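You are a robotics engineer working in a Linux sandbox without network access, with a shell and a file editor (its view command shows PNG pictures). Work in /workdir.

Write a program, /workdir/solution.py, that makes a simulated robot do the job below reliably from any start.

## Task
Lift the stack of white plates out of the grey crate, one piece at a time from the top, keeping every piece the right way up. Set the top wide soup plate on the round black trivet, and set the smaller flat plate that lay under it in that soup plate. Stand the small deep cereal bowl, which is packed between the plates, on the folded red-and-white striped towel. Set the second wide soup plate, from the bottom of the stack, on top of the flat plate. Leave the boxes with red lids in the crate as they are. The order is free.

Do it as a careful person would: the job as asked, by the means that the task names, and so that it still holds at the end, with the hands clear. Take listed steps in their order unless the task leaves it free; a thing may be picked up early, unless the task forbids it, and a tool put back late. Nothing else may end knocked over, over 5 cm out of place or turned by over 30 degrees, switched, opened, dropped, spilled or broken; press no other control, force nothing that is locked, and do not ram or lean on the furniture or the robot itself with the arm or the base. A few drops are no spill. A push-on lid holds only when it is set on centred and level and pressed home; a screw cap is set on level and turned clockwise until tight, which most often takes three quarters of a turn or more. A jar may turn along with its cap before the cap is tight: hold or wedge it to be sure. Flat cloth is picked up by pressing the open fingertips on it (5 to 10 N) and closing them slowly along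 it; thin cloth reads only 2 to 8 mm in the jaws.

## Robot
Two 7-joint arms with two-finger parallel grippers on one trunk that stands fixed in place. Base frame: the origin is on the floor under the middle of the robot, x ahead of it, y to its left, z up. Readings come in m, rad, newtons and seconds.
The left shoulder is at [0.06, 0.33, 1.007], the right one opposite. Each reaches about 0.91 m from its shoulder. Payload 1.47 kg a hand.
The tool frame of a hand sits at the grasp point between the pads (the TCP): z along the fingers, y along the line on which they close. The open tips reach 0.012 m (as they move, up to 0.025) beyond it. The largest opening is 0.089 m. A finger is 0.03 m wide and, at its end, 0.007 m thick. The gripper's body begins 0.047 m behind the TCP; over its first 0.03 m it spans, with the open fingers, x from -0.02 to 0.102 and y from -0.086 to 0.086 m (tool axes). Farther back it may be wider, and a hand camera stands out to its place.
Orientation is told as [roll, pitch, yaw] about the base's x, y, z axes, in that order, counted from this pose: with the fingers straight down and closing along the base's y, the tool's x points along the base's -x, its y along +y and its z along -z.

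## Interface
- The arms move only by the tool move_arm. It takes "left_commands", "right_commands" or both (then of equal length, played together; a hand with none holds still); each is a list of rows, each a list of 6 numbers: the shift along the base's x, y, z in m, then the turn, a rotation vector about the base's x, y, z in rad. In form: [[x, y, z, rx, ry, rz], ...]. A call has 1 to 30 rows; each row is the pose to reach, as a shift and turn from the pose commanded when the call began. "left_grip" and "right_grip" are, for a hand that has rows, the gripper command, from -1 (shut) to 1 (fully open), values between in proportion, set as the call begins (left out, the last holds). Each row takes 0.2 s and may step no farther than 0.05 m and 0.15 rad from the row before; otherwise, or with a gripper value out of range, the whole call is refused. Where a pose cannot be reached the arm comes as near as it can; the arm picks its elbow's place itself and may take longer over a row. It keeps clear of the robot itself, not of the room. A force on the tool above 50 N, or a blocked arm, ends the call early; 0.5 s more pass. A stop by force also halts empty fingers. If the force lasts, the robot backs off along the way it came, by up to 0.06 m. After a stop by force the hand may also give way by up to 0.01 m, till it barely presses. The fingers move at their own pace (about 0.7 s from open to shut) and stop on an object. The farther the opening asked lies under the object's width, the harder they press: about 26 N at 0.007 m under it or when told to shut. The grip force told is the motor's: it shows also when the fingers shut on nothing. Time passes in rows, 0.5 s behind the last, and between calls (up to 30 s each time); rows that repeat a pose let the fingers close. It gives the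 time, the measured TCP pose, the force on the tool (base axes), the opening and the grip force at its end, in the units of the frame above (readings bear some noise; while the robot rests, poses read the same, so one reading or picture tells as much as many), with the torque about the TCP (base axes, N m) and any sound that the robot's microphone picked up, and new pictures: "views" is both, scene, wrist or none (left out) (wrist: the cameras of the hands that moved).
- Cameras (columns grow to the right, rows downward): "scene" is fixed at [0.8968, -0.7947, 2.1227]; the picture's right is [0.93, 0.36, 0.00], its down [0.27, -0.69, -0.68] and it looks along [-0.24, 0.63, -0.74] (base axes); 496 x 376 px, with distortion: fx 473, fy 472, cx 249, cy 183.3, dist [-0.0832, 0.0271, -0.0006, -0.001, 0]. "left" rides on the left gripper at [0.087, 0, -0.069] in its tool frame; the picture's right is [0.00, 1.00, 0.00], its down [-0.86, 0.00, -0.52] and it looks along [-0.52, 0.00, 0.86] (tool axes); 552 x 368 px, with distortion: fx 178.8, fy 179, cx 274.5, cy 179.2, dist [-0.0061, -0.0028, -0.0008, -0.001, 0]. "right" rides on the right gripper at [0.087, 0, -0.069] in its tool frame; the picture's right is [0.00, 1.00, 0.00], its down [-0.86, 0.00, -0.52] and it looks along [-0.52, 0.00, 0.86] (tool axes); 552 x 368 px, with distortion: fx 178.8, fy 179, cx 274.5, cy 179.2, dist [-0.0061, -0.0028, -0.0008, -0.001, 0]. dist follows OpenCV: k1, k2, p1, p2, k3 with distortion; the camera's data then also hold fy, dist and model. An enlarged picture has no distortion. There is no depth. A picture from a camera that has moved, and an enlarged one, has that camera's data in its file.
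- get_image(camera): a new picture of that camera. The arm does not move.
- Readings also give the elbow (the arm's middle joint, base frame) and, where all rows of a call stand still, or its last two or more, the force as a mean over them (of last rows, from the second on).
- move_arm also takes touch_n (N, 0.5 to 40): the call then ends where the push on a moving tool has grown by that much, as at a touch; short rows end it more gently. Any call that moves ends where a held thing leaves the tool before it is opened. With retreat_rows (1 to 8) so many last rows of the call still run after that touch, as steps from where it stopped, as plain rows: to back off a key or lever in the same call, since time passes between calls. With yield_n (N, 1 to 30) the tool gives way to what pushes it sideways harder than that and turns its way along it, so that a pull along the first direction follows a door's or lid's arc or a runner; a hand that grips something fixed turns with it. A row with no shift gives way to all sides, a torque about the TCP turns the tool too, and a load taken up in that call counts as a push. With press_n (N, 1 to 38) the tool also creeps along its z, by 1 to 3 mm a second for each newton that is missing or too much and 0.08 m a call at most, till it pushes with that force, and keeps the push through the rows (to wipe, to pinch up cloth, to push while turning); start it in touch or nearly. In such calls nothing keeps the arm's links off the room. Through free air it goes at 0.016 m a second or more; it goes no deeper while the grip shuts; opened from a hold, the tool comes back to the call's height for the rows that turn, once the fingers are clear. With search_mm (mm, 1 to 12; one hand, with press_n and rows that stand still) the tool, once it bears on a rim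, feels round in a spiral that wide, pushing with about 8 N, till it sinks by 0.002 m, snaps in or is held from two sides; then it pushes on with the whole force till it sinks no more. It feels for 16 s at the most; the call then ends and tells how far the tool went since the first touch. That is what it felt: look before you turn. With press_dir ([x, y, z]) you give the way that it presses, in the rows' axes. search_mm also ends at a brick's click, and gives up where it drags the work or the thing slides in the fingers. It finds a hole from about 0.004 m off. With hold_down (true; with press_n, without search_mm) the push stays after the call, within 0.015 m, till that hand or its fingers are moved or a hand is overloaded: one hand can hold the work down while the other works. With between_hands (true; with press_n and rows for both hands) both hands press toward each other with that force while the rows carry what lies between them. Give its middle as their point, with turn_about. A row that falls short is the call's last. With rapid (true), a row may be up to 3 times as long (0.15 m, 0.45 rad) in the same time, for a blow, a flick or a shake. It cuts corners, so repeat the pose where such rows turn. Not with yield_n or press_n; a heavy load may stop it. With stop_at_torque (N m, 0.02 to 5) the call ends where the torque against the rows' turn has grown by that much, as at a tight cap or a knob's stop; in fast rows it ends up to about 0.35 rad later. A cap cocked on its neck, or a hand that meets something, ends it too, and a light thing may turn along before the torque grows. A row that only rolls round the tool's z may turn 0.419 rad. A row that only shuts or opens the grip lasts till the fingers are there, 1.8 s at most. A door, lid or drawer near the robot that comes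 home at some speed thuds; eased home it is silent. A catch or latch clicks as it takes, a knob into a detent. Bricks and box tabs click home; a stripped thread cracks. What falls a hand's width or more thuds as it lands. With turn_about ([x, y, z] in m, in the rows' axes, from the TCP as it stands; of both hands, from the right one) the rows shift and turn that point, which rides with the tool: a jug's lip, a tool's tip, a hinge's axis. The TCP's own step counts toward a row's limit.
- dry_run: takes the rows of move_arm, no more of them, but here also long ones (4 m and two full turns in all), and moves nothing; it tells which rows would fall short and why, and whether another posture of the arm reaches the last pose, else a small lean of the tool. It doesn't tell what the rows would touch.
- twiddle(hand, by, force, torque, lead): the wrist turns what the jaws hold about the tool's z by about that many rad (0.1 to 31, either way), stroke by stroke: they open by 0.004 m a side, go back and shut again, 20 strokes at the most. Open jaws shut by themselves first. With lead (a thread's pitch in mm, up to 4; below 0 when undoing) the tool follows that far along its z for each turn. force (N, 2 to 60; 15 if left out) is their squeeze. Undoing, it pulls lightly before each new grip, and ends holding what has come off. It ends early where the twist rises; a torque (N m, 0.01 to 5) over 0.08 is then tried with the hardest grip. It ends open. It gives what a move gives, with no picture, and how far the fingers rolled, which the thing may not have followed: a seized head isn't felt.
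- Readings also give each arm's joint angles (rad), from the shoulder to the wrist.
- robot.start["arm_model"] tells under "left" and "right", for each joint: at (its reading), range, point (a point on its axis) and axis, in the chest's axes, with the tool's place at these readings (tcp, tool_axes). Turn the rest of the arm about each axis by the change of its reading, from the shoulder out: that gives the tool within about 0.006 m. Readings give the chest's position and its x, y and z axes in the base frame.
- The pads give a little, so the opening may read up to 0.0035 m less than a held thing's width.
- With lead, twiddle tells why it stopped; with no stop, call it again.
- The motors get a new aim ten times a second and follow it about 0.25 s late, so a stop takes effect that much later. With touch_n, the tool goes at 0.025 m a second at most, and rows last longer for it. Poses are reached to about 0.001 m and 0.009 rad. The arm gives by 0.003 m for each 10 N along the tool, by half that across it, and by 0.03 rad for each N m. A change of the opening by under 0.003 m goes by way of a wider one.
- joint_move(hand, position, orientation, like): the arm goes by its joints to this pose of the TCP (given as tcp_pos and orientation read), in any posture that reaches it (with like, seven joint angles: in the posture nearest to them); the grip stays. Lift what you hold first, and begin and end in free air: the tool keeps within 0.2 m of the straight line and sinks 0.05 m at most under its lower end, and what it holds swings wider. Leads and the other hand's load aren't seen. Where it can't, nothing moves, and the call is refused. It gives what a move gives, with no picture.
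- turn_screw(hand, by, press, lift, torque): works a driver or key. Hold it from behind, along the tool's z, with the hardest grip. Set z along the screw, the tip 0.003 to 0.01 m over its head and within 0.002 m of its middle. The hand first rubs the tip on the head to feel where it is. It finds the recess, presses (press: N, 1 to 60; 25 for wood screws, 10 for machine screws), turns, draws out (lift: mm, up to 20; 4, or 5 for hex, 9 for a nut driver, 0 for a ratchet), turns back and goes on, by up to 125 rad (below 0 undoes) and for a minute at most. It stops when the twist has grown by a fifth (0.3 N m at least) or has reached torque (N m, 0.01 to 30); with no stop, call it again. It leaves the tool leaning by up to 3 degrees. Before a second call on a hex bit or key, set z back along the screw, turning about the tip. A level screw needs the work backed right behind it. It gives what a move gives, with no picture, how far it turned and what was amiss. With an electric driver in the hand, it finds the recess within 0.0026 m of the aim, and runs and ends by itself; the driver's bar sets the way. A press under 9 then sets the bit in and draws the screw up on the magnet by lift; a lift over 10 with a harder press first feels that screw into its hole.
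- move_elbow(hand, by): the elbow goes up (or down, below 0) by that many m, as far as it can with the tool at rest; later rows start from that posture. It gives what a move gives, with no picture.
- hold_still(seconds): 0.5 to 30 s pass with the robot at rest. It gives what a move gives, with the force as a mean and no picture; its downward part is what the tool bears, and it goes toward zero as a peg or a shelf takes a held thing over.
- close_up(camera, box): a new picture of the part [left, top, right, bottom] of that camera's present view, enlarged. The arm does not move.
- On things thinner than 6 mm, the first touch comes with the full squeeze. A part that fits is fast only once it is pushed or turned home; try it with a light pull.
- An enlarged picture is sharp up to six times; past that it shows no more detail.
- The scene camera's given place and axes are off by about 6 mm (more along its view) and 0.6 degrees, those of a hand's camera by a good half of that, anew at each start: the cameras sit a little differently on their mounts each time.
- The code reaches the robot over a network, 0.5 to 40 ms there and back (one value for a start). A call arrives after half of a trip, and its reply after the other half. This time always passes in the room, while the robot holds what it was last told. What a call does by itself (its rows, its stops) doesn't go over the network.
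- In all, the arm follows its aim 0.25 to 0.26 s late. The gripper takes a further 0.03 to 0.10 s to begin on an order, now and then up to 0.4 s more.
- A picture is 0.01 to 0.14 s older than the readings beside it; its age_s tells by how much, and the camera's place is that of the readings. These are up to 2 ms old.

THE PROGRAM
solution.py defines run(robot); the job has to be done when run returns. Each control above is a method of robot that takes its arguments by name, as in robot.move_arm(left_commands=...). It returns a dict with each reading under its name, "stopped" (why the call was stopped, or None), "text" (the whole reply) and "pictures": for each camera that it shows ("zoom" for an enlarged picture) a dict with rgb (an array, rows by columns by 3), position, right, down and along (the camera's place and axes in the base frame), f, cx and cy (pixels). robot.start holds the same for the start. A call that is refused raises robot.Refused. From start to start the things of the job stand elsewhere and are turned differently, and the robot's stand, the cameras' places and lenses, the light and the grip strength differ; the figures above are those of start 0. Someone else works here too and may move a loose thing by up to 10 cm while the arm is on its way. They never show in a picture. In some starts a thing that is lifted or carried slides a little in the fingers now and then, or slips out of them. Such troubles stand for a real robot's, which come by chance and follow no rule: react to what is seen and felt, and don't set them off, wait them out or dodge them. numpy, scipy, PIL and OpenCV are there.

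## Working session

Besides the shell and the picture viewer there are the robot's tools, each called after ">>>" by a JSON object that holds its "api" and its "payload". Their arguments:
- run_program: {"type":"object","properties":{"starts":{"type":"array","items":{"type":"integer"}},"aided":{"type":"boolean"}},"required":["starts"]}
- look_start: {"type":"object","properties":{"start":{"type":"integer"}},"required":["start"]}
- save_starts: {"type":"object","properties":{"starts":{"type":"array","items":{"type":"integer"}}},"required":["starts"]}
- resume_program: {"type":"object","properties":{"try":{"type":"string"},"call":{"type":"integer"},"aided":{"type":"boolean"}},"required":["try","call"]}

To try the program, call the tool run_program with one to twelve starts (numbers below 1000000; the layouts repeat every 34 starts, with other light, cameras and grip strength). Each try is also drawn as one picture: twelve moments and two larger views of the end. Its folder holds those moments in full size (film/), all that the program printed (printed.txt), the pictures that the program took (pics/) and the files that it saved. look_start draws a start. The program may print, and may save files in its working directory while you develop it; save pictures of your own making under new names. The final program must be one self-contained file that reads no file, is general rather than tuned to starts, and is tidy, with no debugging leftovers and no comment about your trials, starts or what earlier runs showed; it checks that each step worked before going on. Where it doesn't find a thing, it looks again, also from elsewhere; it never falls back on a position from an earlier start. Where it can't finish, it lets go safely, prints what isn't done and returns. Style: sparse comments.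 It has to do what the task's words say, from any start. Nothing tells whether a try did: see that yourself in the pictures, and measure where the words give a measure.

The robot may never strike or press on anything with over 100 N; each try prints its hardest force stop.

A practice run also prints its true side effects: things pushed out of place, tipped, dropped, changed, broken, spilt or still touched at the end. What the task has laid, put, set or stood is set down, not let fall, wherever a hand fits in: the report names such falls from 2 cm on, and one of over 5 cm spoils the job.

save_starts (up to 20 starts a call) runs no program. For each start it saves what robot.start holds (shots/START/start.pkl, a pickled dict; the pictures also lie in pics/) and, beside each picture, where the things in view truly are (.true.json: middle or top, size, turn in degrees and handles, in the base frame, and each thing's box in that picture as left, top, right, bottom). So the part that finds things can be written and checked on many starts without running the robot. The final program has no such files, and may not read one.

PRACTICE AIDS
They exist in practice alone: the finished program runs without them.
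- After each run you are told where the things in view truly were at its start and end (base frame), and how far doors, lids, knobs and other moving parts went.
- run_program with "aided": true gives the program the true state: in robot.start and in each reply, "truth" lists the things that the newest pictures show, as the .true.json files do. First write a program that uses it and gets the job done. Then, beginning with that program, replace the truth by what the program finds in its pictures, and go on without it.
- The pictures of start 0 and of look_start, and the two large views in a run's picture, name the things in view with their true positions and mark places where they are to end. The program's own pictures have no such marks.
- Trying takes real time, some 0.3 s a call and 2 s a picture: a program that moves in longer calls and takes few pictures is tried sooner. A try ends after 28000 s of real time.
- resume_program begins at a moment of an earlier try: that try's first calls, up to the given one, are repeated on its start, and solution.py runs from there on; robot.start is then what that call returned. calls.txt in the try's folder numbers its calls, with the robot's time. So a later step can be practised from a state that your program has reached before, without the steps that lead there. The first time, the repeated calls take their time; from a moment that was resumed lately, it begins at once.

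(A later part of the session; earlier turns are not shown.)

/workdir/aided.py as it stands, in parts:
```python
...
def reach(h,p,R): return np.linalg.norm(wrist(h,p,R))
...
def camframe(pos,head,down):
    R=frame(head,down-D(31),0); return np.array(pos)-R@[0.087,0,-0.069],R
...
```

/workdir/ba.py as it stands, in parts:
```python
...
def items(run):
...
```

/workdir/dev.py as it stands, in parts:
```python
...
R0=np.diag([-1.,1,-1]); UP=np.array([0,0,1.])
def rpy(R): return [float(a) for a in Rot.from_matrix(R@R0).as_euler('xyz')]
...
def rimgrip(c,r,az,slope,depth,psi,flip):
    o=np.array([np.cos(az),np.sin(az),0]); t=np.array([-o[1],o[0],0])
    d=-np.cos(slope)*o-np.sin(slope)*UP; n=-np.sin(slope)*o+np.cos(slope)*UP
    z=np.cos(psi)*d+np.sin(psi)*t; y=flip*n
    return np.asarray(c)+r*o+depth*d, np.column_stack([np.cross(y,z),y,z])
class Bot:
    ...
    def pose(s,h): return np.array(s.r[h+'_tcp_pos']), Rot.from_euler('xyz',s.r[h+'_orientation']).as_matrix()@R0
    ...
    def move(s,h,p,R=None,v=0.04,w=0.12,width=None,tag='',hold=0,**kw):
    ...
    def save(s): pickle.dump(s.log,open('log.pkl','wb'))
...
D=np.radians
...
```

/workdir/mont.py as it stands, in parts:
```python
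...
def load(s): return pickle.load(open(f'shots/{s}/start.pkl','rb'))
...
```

```bash
cd /workdir && sed -n 50,80p runs/012_start13/trace.txt | cut -c1-230; python - <<'E'
import pickle,numpy as np
np.set_printoptions(precision=2,suppress=True,linewidth=200)
log=pickle.load(open('runs/012_start13/log.pkl','rb'))
for r in log[28:]:
    s=r['state']; 
    if not r.get('tag','').endswith('zoom') and 'bowl' not in r.get('tag','').replace('soup bowl',''): print('%-12s'%r.get('tag','')[:12],np.array(s['left_tcp_pos']),np.array(s['left_joint angles']),np.array(s['left_elbow']),[ (v[:150]) for k,v in s.items() if 'reach' in k])
m=pickle.load(open('shots/1/start.pkl','rb'))['arm_model']['left']
print({k:m[k] for k in list(m)[4:]})
E
```

```text
plan [0.209 3.072 0.44  0.021]
mid 75.9 [0.689, 0.1954, 1.2307] F [0.3, -0.3, -3.8] T [0.06, 0.35, -0.03] w 0.0043 {}
       side pla [0.789, 0.174, 1.221] t0
plan [0.209 3.072 0.44  0.021]
over 78.1 [0.7202, 0.2921, 1.2263] F [0.1, -0.2, -4.0] T [0.02, 0.35, -0.01] w 0.0043 {}
       side pla [0.822, 0.285, 1.217] t1
plan [0.209 3.072 0.44  0.021]
hover 81.8 [0.7188, 0.2879, 1.0865] F [-1.3, -0.7, -3.8] T [0.03, 0.33, -0.02] w 0.0043 {}
       side pla [0.821, 0.281, 1.076] t1
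plan [0.209 3.072 0.44  0.021]
down 84.4 [0.7232, 0.2889, 1.0297] F [-0.6, -0.5, -2.9] T [0.03, 0.33, -0.01] w 0.0043 {}
       side pla [0.822, 0.282, 1.001] t11
touch 87.7 [0.7223, 0.2904, 0.9942] F [-1.0, 0.8, -3.2] T [0.03, 0.22, -0.08] w 0.0043 {'stopped in row 14 (left hand)': 'the force on the tool changed by as much as was asked; the c'}
       side pla [0.821, 0.283, 0.966] t10
open 89.0 [0.7272, 0.2904, 0.9983] F [-2.2, 0.4, -1.4] T [0.0, 0.04, 0.01] w 0.0124 {}
pivot 90.5 [0.7262, 0.2906, 0.9942] F [-2.3, 0.5, -0.5] T [-0.02, 0.02, 0.01] w 0.0124 {}
open 91.7 [0.7316, 0.2897, 0.9982] F [-1.4, 0.0, -1.3] T [-0.06, 0.06, 0.02] w 0.0269 {}
slide 0.090 93.2 [0.7295, 0.2894, 0.9945] F [0.7, -0.3, 2.8] T [-0.02, 0.02, 0.06] w 0.0261 {'left hand out of reach, approa': 'row 5 (row 5: the arm is stretched; short by 0.002 m and 0.0'}
       side pla [0.82, 0.279, 0.957] t7 | striped  [0.826, 0.282, 0.952] t0
slide 0.110 95.1 [0.7182, 0.2898, 0.9988] F [2.6, 0.1, 0.6] T [-0.01, -0.06, 0.0] w 0.0261 {'left hand out of reach, approa': 'row 6 (row 6: the arm is stretched; short by 0.004 m and 0.0'}
       side pla [0.813, 0.28, 0.955] t7 | striped  [0.821, 0.282, 0.952] t0
out 97.0 [0.7022, 0.2907, 1.0238] F [0.5, -0.5, 0.5] T [-0.03, -0.03, 0.01] w 0.0265 {}
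up 98.3 [0.6638, 0.2919, 1.1681] F [0.5, 0.1, -0.9] T [-0.02, 0.05, 0.0] w 0.0265 {}
       side pla [0.812, 0.281, 0.949] t4
home 101.9 [0.4524, 0.2364, 1.3165] F [0.2, -0.3, 0.3] T [0.02, -0.02, -0.01] w 0.0265 {}
park 104.5 [0.3297, 0.5801, 1.331] F [-0.1, -1.2, 0.1] T [0.01, 0.01, 0.02] w 0.0265 {}
psi 45 [(np.float64(0.5223391208488367), np.float64(2.5132741228718345)), (np.float64(0.6133752574634825), np.float64(3.001966313430247))]
to 107.8 [0.5892, -0.088, 1.2683] F [-0.6, 0.4, -0.1] T [0.01, 0.02, -0.01] w 0.0337 {}
pre 109.7 [0.6256, -0.036, 1.2048] F [0.2, -0.3, -0.2] T [0.04, -0.03, 0.02] w 0.0337 {}
in 112.5 [0.638, -0.0433, 1.1531] F [0.6, 0.1, 0.0] T [-0.01, 0.01, -0.06] w 0.0337 {}
grip 113.4 [0.6379, -0.0434, 1.1532] F [-0.6, -0.5, 0.0] T [-0.01, 0.01, -0.02] w 0.0196 {}
down flat    [0.72 0.29 1.03] [-0.5   0.43  0.89  1.72  1.78 -0.4  -0.36] [0.21 0.37 1.26] []
             [0.72 0.29 0.99] [-0.49  0.42  0.83  1.94  1.22 -0.37  0.24] [0.21 0.36 1.26] []
             [0.73 0.29 0.99] [-0.1   1.12  1.19  0.43  1.97 -1.29 -1.33] [0.34 0.31 1.12] ['row 5 (row 5: the arm is stretched; short by 0.002 m and 0.07 rad)']
             [0.72 0.29 1.  ] [-0.18  1.14  1.44  0.56  1.76 -1.37 -1.24] [0.33 0.33 1.12] ['row 6 (row 6: the arm is stretched; short by 0.004 m and 0.017 rad)']
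after flat   [0.66 0.29 1.17] [-0.84  0.7   1.71  1.44  1.8  -1.05 -0.78] [0.22 0.43 1.23] []
survey       [0.45 0.24 1.32] [-1.3   0.9   2.67  1.92  1.75 -1.25 -2.23] [0.14 0.52 1.23] []
survey       [0.33 0.58 1.33] [-1.95  1.18  2.77  1.6   2.04 -1.41 -2.92] [-0.02  0.57  1.16] []
             [0.33 0.58 1.33] [-1.95  1.19  2.77  1.6   2.04 -1.41 -2.92] [-0.01  0.57  1.16] []
             [0.33 0.58 1.33] [-1.95  1.19  2.77  1.6   2.04 -1.41 -2.92] [-0.01  0.57  1.16] []
survey       [0.33 0.58 1.33] [-1.95  1.19  2.77  1.6   2.04 -1.41 -2.92] [-0.02  0.57  1.16] []
survey       [0.45 0.24 1.32] [-1.76  0.73  2.74  1.89  2.1  -0.93 -2.39] [0.05 0.49 1.26] []
view striped [0.54 0.03 1.23] [-0.46  0.39  1.55  1.31  2.3  -0.94 -1.04] [0.18 0.33 1.28] []
pre striped  [0.56 0.01 1.16] [-0.42  0.37  1.42  1.49  2.28 -0.73 -0.94] [0.18 0.33 1.28] []
             [ 0.6  -0.02  1.13] [-0.14  0.53  1.23  1.36  2.1  -0.77 -0.88] [0.23 0.3  1.25] []
lift striped [ 0.6  -0.02  1.19] [-0.08  0.56  1.27  1.17  2.1  -0.9  -0.98] [0.23 0.29 1.25] []
mid last     [0.69 0.25 1.18] [-0.51  0.93  1.67  0.74  2.23 -1.16 -1.84] [0.29 0.4  1.19] []
over last    [0.69 0.26 1.18] [-0.38  0.94  1.62  0.5   2.24 -1.25 -1.96] [0.3  0.37 1.18] ['row 1 (row 1: the arm is stretched; short by 0.008 m and 0.0 rad)']
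hover last   [0.71 0.31 1.15] [-0.44  1.01  1.51  0.45  2.42 -1.23 -2.15] [0.31 0.39 1.16] ['row 4 (row 4: the arm is stretched; short by 0.01 m and 0.0 rad)']
down last    [0.72 0.35 1.06] [-0.44  1.13  1.4   0.38  2.47 -1.23 -2.29] [0.33 0.4  1.13] ['row 5 (row 5: the arm is stretched; short by 0.009 m and 0.017 rad)']
             [0.73 0.36 1.  ] [-0.66  1.34  1.85  0.82  1.97 -1.16 -2.09] [0.31 0.46 1.09] []
             [0.73 0.36 1.  ] [-0.6   1.33  1.85  0.72  1.97 -1.2  -2.13] [0.32 0.45 1.09] []
             [0.73 0.36 1.01] [-0.47  1.31  1.96  0.49  1.82 -1.33 -2.21] [0.33 0.41 1.1 ] []
             [0.72 0.36 1.01] [-0.44  1.31  2.05  0.44  1.73 -1.38 -2.22] [0.33 0.41 1.1 ] ['row 3 (row 3: the arm is stretched; short by 0.004 m and 0.017 rad)']
after last   [0.66 0.38 1.17] [-0.62  1.1   2.12  0.59  1.91 -1.45 -2.07] [0.29 0.44 1.16] []
survey       [0.45 0.24 1.32] [-1.31  0.91  2.67  1.93  1.74 -1.24 -2.23] [0.14 0.52 1.22] []
             [0.45 0.24 1.32] [-1.31  0.91  2.67  1.93  1.74 -1.24 -2.23] [0.14 0.52 1.22] []
{'slides': [False, False, False, False, False, False, False], 'tcp': [0.2846, 0.147, 0.3435], 'tool_axes': [[-1.0, -0.0008, -0.0006], [-0.0008, 1.0, -0.0013], [0.0006, -0.0013, -1.0]]}
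```

```bash
cd /workdir && cat > solution.py <<'E'
import sys; sys.path.insert(0,'/workdir')
from dev import *
from aided import camframe,reach
from kin import Kin
def run(robot):
    sys.stdout=open('trace.txt','w',buffering=1)
    b=Bot(robot); b.note=lambda h,t:None
    def q(t): print('   %-6s'%t,np.round(b.r['left_joint angles'],2),np.round(b.r['left_elbow'],2),'SHORT' if any('reach' in k for k in b.r) else '',b.r['stopped'] or '')
    for h,pose in(('right',camframe([0.40,-0.40,1.45],D(35),D(48))),('left',camframe([0.42,0.25,1.42],D(-20),D(50)))):
        m=robot.start['arm_model'][h]; p,R=b.pose(h)
        b.move(h,p,Rot.from_rotvec(-m['at'][6]*np.array(m['axis'][6])).as_matrix()@R,w=0.14); b.move(h,*pose)
    home=list(b.r['left_joint angles'])
    for c in ([.80,.25],[.90,.25]):
      for az in (174,155,140,125):
        print(c,az)
        b.move('left',*rimgrip([.70,-.08,1.32],.128,D(147),D(35),.01,0,1))
        p,R=rimgrip([*c,1.0],.11,D(az),D(34),0,0,1); print('   reach %.3f %.3f'%(reach('left',p,R),reach('left',p+[0,0,.25],R)))
        b.move('left',p+[0,0,.25],R,v=.02); q('over')
        b.move('left',p+[0,0,.05],R,v=.02); b.move('left',p,R,v=.003,hold=8); q('down')
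        b.move('left',*rimgrip([*c,1.0],.11,D(az),D(62),0,0,1),w=.05); q('pivot')
        b.move('left',p+[-.04,0,.2],R); b.move('left',*pose); 
        if abs(b.r['left_joint angles'][4])>1:
            q('home'); 
            try: b.r=robot.joint_move(hand='left',position=list(map(float,pose[0])),orientation=rpy(pose[1]),like=home); q('jm')
            except robot.Refused as e: print(e)
E
```

```text
(no output)
```

>>> {"api": "run_program", "payload": {"starts": [13]}}

```text
start 13: the program ran to its end; ended at 214 s after 64 calls; force stops 0; side effects: none; picture: runs/013_start13/film.png
truly, at the start (base frame, m): striped soup bowl middle [0.709, -0.075, 1.188], turned 0.0 degrees; trivet middle [0.823, 0.282, 0.919], turned -88.0 degrees; side plate middle [0.7, -0.08, 1.168], turned 0.0 degrees; cereal bowl middle [0.7, -0.08, 1.129], turned 0.0 degrees; folded tea towel middle [0.582, 0.299, 0.918], turned -176.0 degrees; striped soup bowl middle [0.7, -0.08, 1.113], turned 0.0 degrees
truly, at the end (base frame, m): striped soup bowl middle [0.709, -0.075, 1.188], turned 0.0 degrees; trivet middle [0.823, 0.282, 0.919], turned -88.0 degrees; side plate middle [0.7, -0.08, 1.168], turned 0.0 degrees; cereal bowl middle [0.7, -0.08, 1.129], turned 0.0 degrees; folded tea towel middle [0.582, 0.299, 0.918], turned -176.0 degrees; striped soup bowl middle [0.7, -0.08, 1.113], turned 0.0 degrees
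truly, parts that move: top sink unit drawer slides from 0 (shut) to 475 (open) mm: 0 at the start, 0 to 0 on the way, 0 at the end; second sink unit drawer slides from 0 (shut) to 475 (open) mm: 0 at the start, 0 to 0 on the way, 0 at the end
```

```bash
cd /workdir && cat $(ls -d runs/* | tail -1)/trace.txt
```

```text
[0.8, 0.25] 174
   reach 0.393 0.501
   over   [-0.19 -0.06  0.29  1.79  0.03  0.44  1.56] [0.09 0.32 1.3 ]  
   down   [ 0.29  0.19 -0.27  2.24 -0.38 -0.28  1.93] [0.16 0.31 1.29]  
   pivot  [-0.4   0.25  0.56  1.86 -0.24  0.59  1.74] [0.18 0.35 1.28]  
[0.8, 0.25] 155
   reach 0.413 0.521
   over   [-0.31  0.01  0.28  1.64  0.66  0.68  0.74] [0.11 0.33 1.3 ]  
   down   [-0.29  0.2   0.35  2.    1.47  0.27 -0.17] [0.17 0.34 1.28]  
   pivot  [-0.04  0.27  0.05  1.78  0.3   0.67  0.95] [0.19 0.33 1.27]  
[0.8, 0.25] 140
   reach 0.459 0.564
   over   [-0.88  0.24  0.84  1.42  0.61  0.91  0.55] [0.15 0.38 1.28]  
   down   [-0.93  0.42  0.94  1.9   0.95  0.44 -0.07] [0.18 0.42 1.26]  
   pivot  [-0.5   0.41  0.51  1.61  0.18  0.81  0.71] [0.21 0.38 1.26]  
   home   [-0.54 -0.97  0.36  2.31  1.18  0.81 -0.92] [-0.12  0.2   1.21]  
   jm     [ 0.4  -0.89 -0.14  2.41 -0.    0.38 -0.11] [-0.12  0.41  1.23]  
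[0.8, 0.25] 125
   reach 0.526 0.624
   over   [-0.4   0.52  0.2   0.9   0.81  1.36  0.34] [0.24 0.39 1.24]  
   down   [-0.44  0.5   0.24  1.57  1.03  0.96 -0.21] [0.23 0.4  1.24]  
   pivot  [-0.18  0.54  0.05  1.33  0.46  1.08  0.3 ] [0.25 0.37 1.23]  
[0.9, 0.25] 174
   reach 0.491 0.581
   over   [-2.21 -0.63  1.83  1.26  1.02  0.77  1.06] [0.21 0.21 1.24]  
   down   [-2.23 -0.71  2.19  1.65  1.66  0.31  0.37] [0.23 0.19 1.21]  
   pivot  [-2.37 -0.87  2.02  1.29  1.    0.99  1.09] [0.27 0.2  1.18]  
   home   [-0.38 -0.93  0.31  2.32  1.04  0.7  -0.83] [-0.13  0.24  1.22]  
   jm     [ 0.4  -0.89 -0.14  2.41  0.    0.38 -0.12] [-0.12  0.41  1.23]  
[0.9, 0.25] 155
   reach 0.512 0.602
   over   [-0.27  0.41  0.33  1.17  0.39  0.72  0.93] [0.22 0.36 1.25]  
   down   [-0.48  0.58  0.63  1.66  0.72  0.15  0.38] [0.25 0.39 1.23]  
   pivot  [-0.07  0.64  0.1   1.24  0.2   0.83  1.03] [0.28 0.34 1.21]  
[0.9, 0.25] 140
   reach 0.556 0.645
   over   [-3.08 -0.93  1.91  0.46  1.82  1.48  0.61] [0.31 0.36 1.17]  
   down   [-2.58 -0.96  1.95  1.4   1.89  1.27 -0.04] [0.3  0.24 1.16]  
   pivot  [-2.76 -1.12  1.82  0.85  1.51  1.48  0.44] [0.33 0.28 1.12]  
   home   [-1.13 -1.2   0.45  2.28  1.53  1.31 -1.02] [-0.03  0.09  1.16]  
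   jm     [ 0.4  -0.88 -0.14  2.41 -0.01  0.37 -0.11] [-0.11  0.41  1.23]  
[0.9, 0.25] 125
   reach 0.621 0.706
   over   [-0.24  0.82  0.44  0.42  0.42  1.31  0.67] [0.3  0.36 1.17] SHORT 
   down   [-0.49  0.96  0.59  0.96  0.51  0.96  0.15] [0.31 0.43 1.14]  
   pivot  [-0.25  1.18  0.39  0.35  0.25  1.32  0.44] [0.34 0.38 1.07] SHORT 
   home   [-0.45 -0.96  0.33  2.32  1.09  0.74 -0.87] [-0.12  0.22  1.22]  
   jm     [ 0.4  -0.89 -0.14  2.41 -0.02  0.38 -0.1 ] [-0.12  0.41  1.23]  
```

```bash
cd /workdir && cat > vis.py <<'E'
import cv2
import numpy as np
from dataclasses import dataclass
from scipy.spatial.transform import Rotation

UP = np.array([0.0, 0.0, 1.0])
COUNTER = 0.91
rad = np.radians


def unit(v):
    return v / np.maximum(np.linalg.norm(v, axis=-1, keepdims=True), 1e-12)


def turn(vector):
    return Rotation.from_rotvec(vector).as_matrix()


def sample(image, uv):
    rows = uv.reshape(-1, uv.shape[-2], 2).astype(np.float32)
    found = cv2.remap(image, rows, None, cv2.INTER_LINEAR, borderMode=cv2.BORDER_REPLICATE)
    return found.reshape(uv.shape[:-1] + image.shape[2:])


class View:
    """A picture with its camera."""

    def __init__(self, picture):
        self.position = np.array(picture['position'], float)
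        self.axes = np.array([picture['right'], picture['down'], picture['along']], float)
        self.focal = np.array([picture['f'], picture.get('fy', picture['f'])], float)
        self.centre = np.array([picture['cx'], picture['cy']], float)
        self.dist = picture.get('dist', (0, 0, 0, 0, 0))
        self.rgb = cv2.GaussianBlur(picture['rgb'].astype(np.float32), (0, 0), 0.8)
        grey = self.rgb.mean(2)
        self.light = np.log(grey + 0.3 * grey.mean())
        self.slope = np.dstack([cv2.Scharr(self.light, -1, 1, 0), cv2.Scharr(self.light, -1, 0, 1)]) / 32
        self.free = np.pad(np.ones(np.subtract(grey.shape, 6), np.uint8), 3)

    def project(self, points):
        local = (points - self.position) @ self.axes.T
        x, y = np.moveaxis(np.clip(local[..., :2] / np.maximum(local[..., 2:], 1e-3), -2, 2), -1, 0)
        k1, k2, p1, p2, k3 = self.dist
        r2 = x * x + y * y
        k = 1 + r2 * (k1 + r2 * (k2 + r2 * k3))
        return self.centre + self.focal * np.stack([x * k + 2 * p1 * x * y + p2 * (r2 + 2 * x * x),
                                                    y * k + p1 * (r2 + 2 * y * y) + 2 * p2 * x * y], -1)

    def hide(self, points):
        """Leave out what lies behind the convex hull of these points."""
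        hull = cv2.convexHull(np.round(self.project(points)).astype(np.int32))
        cv2.fillConvexPoly(self.free, hull, 0)
        cv2.polylines(self.free, [hull], True, 0, 5)

    def trace(self, outline, centre, axes):
        """Pixels of an outline, their outward directions, and pixels per metre."""
        points = centre + outline.points @ axes.T
        uv = self.project(points)
        along = unit(self.project(points + 1e-4 * outline.tangents @ axes.T) - uv)
        out = np.sign((self.position - centre) @ axes[:, 2]) * along[:, ::-1] * (-1, 1)
        scale = self.focal[0] / np.maximum((points - self.position) @ self.axes[2], 0.02)
        return uv + out * scale[:, None] * outline.bead, out, np.median(scale)

    def edges(self, uv, out, reach):
        """For each pixel: how far along out the picture darkens, and how clearly (0 to 1)."""
        steps = np.arange(-reach, reach + 0.1, 0.5)
        line = uv[:, None] + steps[:, None] * out[:, None]
        slope = sample(self.slope, line)
        fall = -(slope * out[:, None]).sum(-1)
        fall[(fall < 0.9 * np.linalg.norm(slope, axis=-1)) | (sample(self.free, line) == 0)] = 0
        inner = fall[:, 1:-1]
        peak = (inner >= fall[:, :-2]) & (inner > fall[:, 2:])
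        best = 1 + np.argmax(peak * np.sqrt(inner) * (1 - 0.6 * (steps[1:-1] / reach) ** 2), 1)
        rows = np.arange(len(uv))
        a, b, c = (fall[rows, best + k] for k in (-1, 0, 1))
        offset = steps[best] + 0.25 * np.clip((a - c) / np.minimum(a - 2 * b + c, -1e-9), -1, 1)
        return offset, peak[rows, best - 1] * b * b / (b * b + 0.012 ** 2)


@dataclass
class Outline:
    """A flat curve, brighter on the left of its tangents; bead is the radius of its rounded edge."""
    points: np.ndarray
    tangents: np.ndarray
    bead: float = 0.0


def ring(radius, sign=1, bead=0.0):
    a = np.arange(120) * np.pi / 60
    return Outline((radius - bead) * np.c_[np.cos(a), np.sin(a), 0 * a],
                   sign * np.c_[-np.sin(a), np.cos(a), 0 * a], sign * bead)


def frame(length, width, band):
    points, tangents = [], []
    for inset, sign in ((0, 1), (band, -1)):
        corners = np.array([[1, 1, 0], [-1, 1, 0], [-1, -1, 0], [1, -1, 0]]) * [length / 2 - inset, width / 2 - inset, 0]
        for a, b in zip(corners, np.roll(corners, -1, 0)):
            points += list(np.linspace(a, b, 22)[2:-2])
            tangents += [sign * unit(b - a)] * 18
    return Outline(np.array(points), np.array(tangents))


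def plane(centre, span, z, step):
    ticks = np.arange(-round(span / step), round(span / step) + 1) * step
    x, y = np.meshgrid(centre[0] + ticks, centre[1] + ticks)
    return np.dstack([x, y, np.full_like(x, z)])


def search(views, outline, centre, span, heights, axes=np.eye(3), count=3, step=0.003):
    """The places within span of centre where the outline matches best, as (score, place)."""
    points = outline.points @ axes.T
    outward = np.cross(outline.tangents @ axes.T, UP)
    half = int(abs(points).max() / step) + 2
    kernel = np.zeros((2 * half + 1, 2 * half + 1, 2), np.float32)
    np.add.at(kernel, tuple(np.round(points[:, 1::-1] / step).astype(int).T + half), -outward[:, :2] / len(points))
    places, scores = [], []
    for z in heights:
        grid = plane(centre, span + half * step, z, step)
        total = 0
        for view in views:
            uv = view.project(grid)
            top = sample(view.light, uv)
            slope = np.dstack([cv2.Sobel(top, -1, 1, 0), cv2.Sobel(top, -1, 0, 1)]) / 8
            slope *= (sample(view.free, uv) / (np.linalg.norm(slope, axis=2) + 0.015))[..., None]
            match = sum(cv2.filter2D(slope[..., k], -1, kernel[..., k]) for k in (0, 1))
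            total = total + cv2.dilate(match, np.ones((3, 3))) / len(views)
        places.append(grid[half:-half, half:-half])
        scores.append(total[half:-half, half:-half])
    places, scores = np.reshape(places, (-1, 3)), np.ravel(scores)
    found = []
    for _ in range(count):
        best = scores.argmax()
        found.append((scores[best], places[best]))
        scores[np.linalg.norm(places - places[best], axis=1) < 0.025] = -1
    return found


def fit(views, outline, centre, axes, spread=(0.02, 0.02, 0.02, 0.05, 0.05, 0.05), first=0.008):
    """Snap an outline onto edges. Gives its centre, its axes and the share of it that each view bears out."""
    def posed(x):
        return centre + x[:3], turn(x[3:]) @ axes

    x = np.zeros(6)
    for reach in (first, first, 0.005, 0.003, 0.002, 0.002):
        normal = np.diag(np.power(spread, -2.0))
        pull, shares = -normal @ x, []
        for view in views:
            uv, out, scale = view.trace(outline, *posed(x))
            pixels = np.ceil(max(2.5, reach * scale))
            offset, clear = view.edges(uv, out, pixels)
            moves = np.array([((view.trace(outline, *posed(x + 1e-5 * k))[0] - uv) * out).sum(1) / 1e-5
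                              for k in np.eye(6)]).T
            weight = clear / (1 + (2.5 * offset / pixels) ** 2)
            normal += moves.T @ (moves * weight[:, None])
            pull += moves.T @ (weight * offset)
            shares.append(weight.sum() / max(sample(view.free, uv).sum(), 0.4 * len(uv)))
        x += np.linalg.solve(normal, pull)
    return *posed(x), shares
E
cat > ev3.py <<'E'
import pickle,sys,time,numpy as np
from vis import *
from dev import R0,Rot
np.set_printoptions(precision=2,suppress=True,linewidth=200)
FC=pickle.load(open('fc.pkl','rb'))
def pose(r,h): s=r['state']; return np.array(s[h+'_tcp_pos']),Rot.from_euler('xyz',s[h+'_orientation']).as_matrix()@R0
def view(run,r,h):
    v=View(list(r['pictures'].values())[0]); p,R=pose(r,h); x=FC[run,h]
    v.position=v.position+R@x[:3]; v.axes=v.axes@turn(R@x[3:]).T; return v
if __name__=='__main__':
  for run in sorted({k[0] for k in FC}):
    log=pickle.load(open(run+'/log.pkl','rb')); T={}
    for r in log[:10]:
        for t in r['truth']:
            if t['name'] not in T or t['centre'][2]>T[t['name']]['centre'][2]: T[t['name']]=t
    V=[view(run,log[5],'left'),view(run,log[2],'right')]; t0=time.time()
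    o=ring(.128,1,.0015); f=search(V,o,[.75,-.1],.3,np.arange(1.08,1.28,.004)); t1=time.time()
    s=run[9:]
    for sc,c in f: c,A,sh=fit(V,o,c,np.eye(3)); s+=' | %.2f %s %s'%(sc,np.round((c-T['cereal bowl']['centre'])*1e3),np.array(sh))
    print(s,'%.1f'%(t1-t0))
    W=[view(run,log[4],'left')]; o=ring(.09,-1); s='   triv'
    for sc,c in search(W,o,[.75,.15],.4,[.925],count=2): c,A,sh=fit(W+V[:1],o,c,np.eye(3),(.02,.02,.002,1e-3,1e-3,1e-3)); s+=' | %.2f %s %s'%(sc,np.round((c-T['trivet']['centre'])*1e3),np.array(sh))
    o=frame(.4,.3,.014); f=sorted([(search(V,o,T['cereal bowl']['centre'],.1,[1.08],turn(UP*a),1)[0],a) for a in rad(np.arange(-21,22,3))],key=lambda a:-a[0][0])
    (sc,c),a=f[0]; c,A,sh=fit(V,o,c,turn(UP*a),(.02,.02,.005,1e-3,1e-3,.05))
    print(s,' crate %.2f %.2f'%(sc,f[3][0][0]),np.round((c-T['cereal bowl']['centre'])*1e3),'%.1f'%np.degrees(A[1,0]),np.array(sh))
E
python ev3.py
```

```text
start0 | 0.66 [ 7.  6. 82.] [0.9  0.61] | 0.53 [-1.  1.  7.] [0.59 0.52] | 0.44 [ 7.  6. 82.] [0.9  0.61] 3.8
   triv | 0.88 [-2. -1.  9.] [0.95 0.87] | 0.45 [-16.  14.   3.] [0.41 0.31]  crate 0.44 0.20 [ -3.   2. -46.] 0.3 [0.38 0.36]
start2 | 0.71 [ 9.  6. 81.] [0.76 0.54] | 0.51 [1. 1. 5.] [0.48 0.47] | 0.38 [ 9.  6. 81.] [0.77 0.53] 4.0
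   triv | 0.87 [-0.  1.  8.] [0.92 0.86] | 0.46 [ 20. -12.   3.] [0.28 0.2 ]  crate 0.49 0.19 [ -0.  -1. -49.] -0.4 [0.39 0.35]
start10 | 0.68 [ 7.  7. 82.] [0.88 0.71] | 0.52 [-1.  2.  7.] [0.58 0.5 ] | 0.38 [ 7.  7. 82.] [0.88 0.71] 4.0
   triv | 0.88 [-0. -1.  6.] [0.93 0.86] | 0.41 [-19. -17.   5.] [0.21 0.21]  crate 0.41 0.15 [ -4.  -1. -51.] 0.2 [0.39 0.36]
start12 | 0.56 [-2.  1.  6.] [0.59 0.57] | 0.56 [ 6.  7. 81.] [0.87 0.51] | 0.40 [ 6.  7. 81.] [0.87 0.52] 3.3
   triv | 0.86 [-4. -3.  8.] [0.86 0.79] | 0.51 [-3. -3.  7.] [0.86 0.77]  crate 0.43 0.18 [ -3.   2. -48.] 0.1 [0.4  0.36]
start13 | 0.64 [ 8.  8. 82.] [0.83 0.42] | 0.53 [-1.  4.  7.] [0.47 0.39] | 0.42 [ 9.  8. 82.] [0.86 0.4 ] 3.8
   triv | 0.89 [-1.  0.  9.] [0.92 0.87] | 0.52 [-18. -12.   4.] [0.3  0.34]  crate 0.43 0.15 [ -3.   2. -47.] 0.1 [0.39 0.31]
start3 | 0.68 [ 8.  6. 80.] [0.81 0.54] | 0.53 [-0. -0.  4.] [0.53 0.53] | 0.39 [ 8.  6. 80.] [0.79 0.55] 4.2
   triv | 0.88 [-5. -1.  7.] [0.92 0.87] | 0.42 [ 153. -225.    9.] [0.4  0.31]  crate 0.48 0.20 [ -2.   2. -49.] 0.2 [0.41 0.35]
start4 | 0.70 [ 8.  5. 81.] [0.79 0.51] | 0.54 [-0.  0.  6.] [0.55 0.53] | 0.38 [ 8.  5. 80.] [0.61 0.64] 4.2
   triv | 0.88 [-0. -1.  9.] [0.94 0.84] | 0.46 [-13.  12.   4.] [0.3  0.26]  crate 0.47 0.21 [ -2.   0. -48.] 0.0 [0.37 0.33]
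start5 | 0.67 [ 7.  7. 81.] [0.85 0.64] | 0.53 [-1.  1.  6.] [0.54 0.52] | 0.38 [ 7.  7. 81.] [0.85 0.64] 4.2
   triv | 0.88 [-1. -2.  5.] [0.93 0.85] | 0.44 [-219.  251.    7.] [0.22 0.01]  crate 0.46 0.21 [ -3.   2. -47.] 0.2 [0.41 0.36]
start6 | 0.69 [ 7.  4. 80.] [0.88 0.62] | 0.57 [-1. -1.  5.] [0.59 0.55] | 0.40 [ 7.  4. 80.] [0.88 0.62] 4.2
   triv | 0.89 [-2. -3.  7.] [0.93 0.86] | 0.42 [-294.  332.    6.] [0.25 0.  ]  crate 0.47 0.20 [ -3.  -0. -49.] 0.1 [0.4  0.39]
start7 | 0.72 [ 6.  6. 80.] [0.91 0.73] | 0.57 [-2.  0.  5.] [0.61 0.58] | 0.40 [ 6.  6. 80.] [0.91 0.73] 3.7
   triv | 0.88 [-3. -2.  7.] [0.93 0.82] | 0.41 [ 201. -194.   10.] [0.34 0.33]  crate 0.47 0.21 [ -4.   1. -48.] 0.2 [0.41 0.37]
start8 | 0.65 [ 8.  5. 83.] [0.83 0.47] | 0.51 [-0.  0.  8.] [0.54 0.49] | 0.44 [ 8.  4. 82.] [0.85 0.45] 3.8
   triv | 0.89 [ 1. -1.  9.] [0.94 0.82] | 0.42 [-11.  14.   4.] [0.36 0.26]  crate 0.42 0.18 [ -4.   1. -46.] 0.0 [0.39 0.34]
start9 | 0.71 [ 9.  6. 82.] [0.88 0.66] | 0.53 [0. 1. 8.] [0.56 0.53] | 0.37 [ 9.  6. 82.] [0.88 0.66] 4.0
   triv | 0.85 [-2. -0. 10.] [0.88 0.8 ] | 0.42 [-301.  242.    7.] [0.23 0.  ]  crate 0.44 0.19 [ -2.   2. -46.] 0.3 [0.39 0.38]
```

```bash
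cd /workdir && cat >> vis.py <<'E'


def find_towel(view, centre, span):
    """Middle of the patch of red and white stripes, or None if no whole one is in view."""
    step = 0.003
    grid = plane(centre, span + 0.13, COUNTER + 0.017, step)
    uv = view.project(grid)
    r, g, b = np.moveaxis(sample(view.rgb, uv), -1, 0)
    free = sample(view.free, uv) > 0
    ratio = np.log((r + 5) / (g + 5)).astype(np.float32)
    stripes = (cv2.morphologyEx(ratio, cv2.MORPH_TOPHAT, np.ones((7, 7))) > 0.3) & (r > 1.4 * b) & free
    between = cv2.dilate(g, np.ones((7, 7))) > 1.6 * g
    patch = cv2.morphologyEx((stripes & between).astype(np.uint8), cv2.MORPH_CLOSE, np.ones((15, 15)))
    patch = cv2.morphologyEx(patch, cv2.MORPH_OPEN, np.ones((9, 9)))
    for contour in cv2.findContours(patch, cv2.RETR_EXTERNAL, cv2.CHAIN_APPROX_SIMPLE)[0]:
        middle, sides, _ = cv2.minAreaRect(contour)
        filled = cv2.contourArea(contour) / max(np.prod(sides), 1)
        print('      ',np.round(np.array(sides)*step*1e3),round(filled,2)) if min(sides)*step>.05 else 0
        if min(sides) * step > 0.115 and 0.14 < max(sides) * step < 0.2 and filled > 0.7:
            return grid[0, 0] + step * np.r_[middle, 0]
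    return None


def find_bottle(view):
    """Where the green bottle stands, or None."""
    r, g, b = np.moveaxis(view.rgb, -1, 0)
    green = ((g > 1.3 * r + 4) & (g > 1.3 * b + 4)).astype(np.uint8)
    grid = plane((1.0, 0.2), 0.45, COUNTER, 0.003)
    shadow = sample(green * view.free, view.project(grid))
    count, labels, stats, _ = cv2.connectedComponentsWithStats(cv2.morphologyEx(shadow, cv2.MORPH_CLOSE, np.ones((5, 5))))
    if count < 2:
        return None
    points = grid[labels == 1 + stats[1:, 4].argmax()]
    away = unit((points.mean(0) - view.position) * (1, 1, 0))
    depth = points @ away
    print('      ',np.ptp(depth),stats[1:,4])
    foot = points[depth < depth.min() + 0.04].mean(0)
    return foot
E
cat > ev4.py <<'E'
from ev3 import *
for run in sorted({k[0] for k in FC}):
    log=pickle.load(open(run+'/log.pkl','rb')); T={}
    for r in log[:10]:
        for t in r['truth']: T[t['name']]=t
    V=[view(run,log[5],'left'),view(run,log[2],'right')]; W=view(run,log[4],'left'); c0=np.array(T['cereal bowl']['centre'])
    s=run[9:]
    for band in(.006,.01,.02):
      o=frame(.4,.3,band)
      for k in ((0,1) if band==.006 else (1,)):
        oo=Outline(o.points[72*k:72*k+72],o.tangents[72*k:72*k+72]); c,A,sh=fit(V,oo,np.r_[c0[:2],1.08],np.eye(3),(.02,.02,.005,1e-3,1e-3,.05)); s+=' %s %.2f'%(np.round((c-c0)*1e3),np.mean(sh))
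    t=find_towel(W,[.7,.2],.4); b=find_bottle(V[0])
    print(s,'towel',t if t is None else np.round((t-T['folded tea towel']['centre'])*1e3)[:2],'bottle',np.round((b-c0-[.31,.36,0])*1e3)[:2])
E
python ev4.py
```

```text
       [157. 139.] 0.89
       0.24027000544709165 [ 641 2030  415]
start0 [ -1.   2. -46.] 0.51 [  6.  -2. -51.] 0.35 [ -0.   1. -47.] 0.62 [  0.   4. -42.] 0.21 towel [0. 1.] bottle [153.  -5.]
       [147.  72.] 0.96
       0.19343427509807376 [ 588 1764  470]
start2 [  1.  -0. -49.] 0.44 [  5.   5. -48.] 0.40 [  1.   0. -48.] 0.55 [ -8.   9. -49.] 0.34 towel None bottle [172. -15.]
       [155. 139.] 0.8
       0.21696337145855416 [ 578 1813  365]
start10 [  1.  -2. -51.] 0.40 [  4.  -4. -48.] 0.37 [  0.   2. -47.] 0.56 [ 10.  -5. -58.] 0.25 towel [-0.  1.] bottle [142. -17.]
       [142.  70.] 0.94
       0.19904203151222344 [ 444 1814  379]
start12 [ -1.   2. -48.] 0.49 [  4.  -5. -50.] 0.42 [ -1.   1. -47.] 0.52 [  6.  -7. -48.] 0.25 towel None bottle [165.   5.]
       [139. 156.] 0.89
       0.2221643221418168 [ 614 1887  365]
start13 [ -4.   2. -47.] 0.48 [  1.  -5. -51.] 0.34 [  1.   2. -47.] 0.46 [  4.  -8. -47.] 0.27 towel [-1. -0.] bottle [140.   8.]
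       [156. 139.] 0.85
       0.23139534487854485 [ 626 1902  403]
start3 [ -0.   1. -49.] 0.45 [  4.  -4. -51.] 0.34 [ -0.   0. -49.] 0.53 [ -9.   2. -41.] 0.29 towel [-6.  0.] bottle [142.  -7.]
       [140. 159.] 0.88
       0.23167128484599497 [ 541 1892  405]
start4 [ -0.   0. -47.] 0.53 [  6.   5. -52.] 0.41 [  1.  -1. -48.] 0.62 [  5.   8. -47.] 0.25 towel [-1.  1.] bottle [156.  -6.]
       [150. 137.] 0.85
       0.2372783054564529 [ 512 1968  363]
start5 [ -1.   2. -47.] 0.46 [  5.  -2. -52.] 0.31 [ -0.   1. -47.] 0.55 [  0.  -1. -44.] 0.19 towel [-4. -2.] bottle [153.  -7.]
       [156. 139.] 0.87
       0.199723129468947 [ 655 1864  469]
start6 [ -1.  -1. -49.] 0.54 [  3.   3. -49.] 0.44 [ -0.  -1. -49.] 0.63 [  8.   7. -50.] 0.31 towel [-3. -1.] bottle [163.  -8.]
       [156. 138.] 0.85
       0.19896410992476143 [ 637 1836  453]
start7 [ -2.   1. -48.] 0.54 [  4.  -6. -51.] 0.45 [ -1.   0. -48.] 0.64 [  1.   1. -42.] 0.24 towel [-4.  0.] bottle [164.  -7.]
       [153. 138.] 0.8
       0.2247473231673316 [ 593 1938  354]
start8 [ -2.   1. -45.] 0.36 [  6.  -8. -52.] 0.53 [  1.  -0. -46.] 0.58 [  6.   7. -49.] 0.24 towel [1. 1.] bottle [147.  -6.]
       [138. 154.] 0.84
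       0.23689257932980867 [ 491 2010  385]
start9 [  0.   2. -46.] 0.54 [  8.  -7. -52.] 0.51 [  1.   1. -46.] 0.63 [  7.   3. -56.] 0.12 towel [-2.  2.] bottle [154.  -4.]
```

```bash
cd /workdir && python - <<'E'
import pickle,numpy as np,cv2
from PIL import Image
ims=[]
for run in ('011_start2','012_start12','012_start13'):
    log=pickle.load(open('runs/%s/log.pkl'%run,'rb')); ims.append(log[4]['pictures']['left']['rgb'])
ims2=[]
log=pickle.load(open('runs/012_start12/log.pkl','rb'))
for t in ('over top','hover flat','over bowl'):
    r=[r for r in log if r.get('tag')==t][0]; ims2.append(list(r['pictures'].values())[0]['rgb'])
Image.fromarray(np.vstack([np.hstack(ims),np.hstack(ims2)])).save('view/a.png')
E
```

```text
(no output)
```

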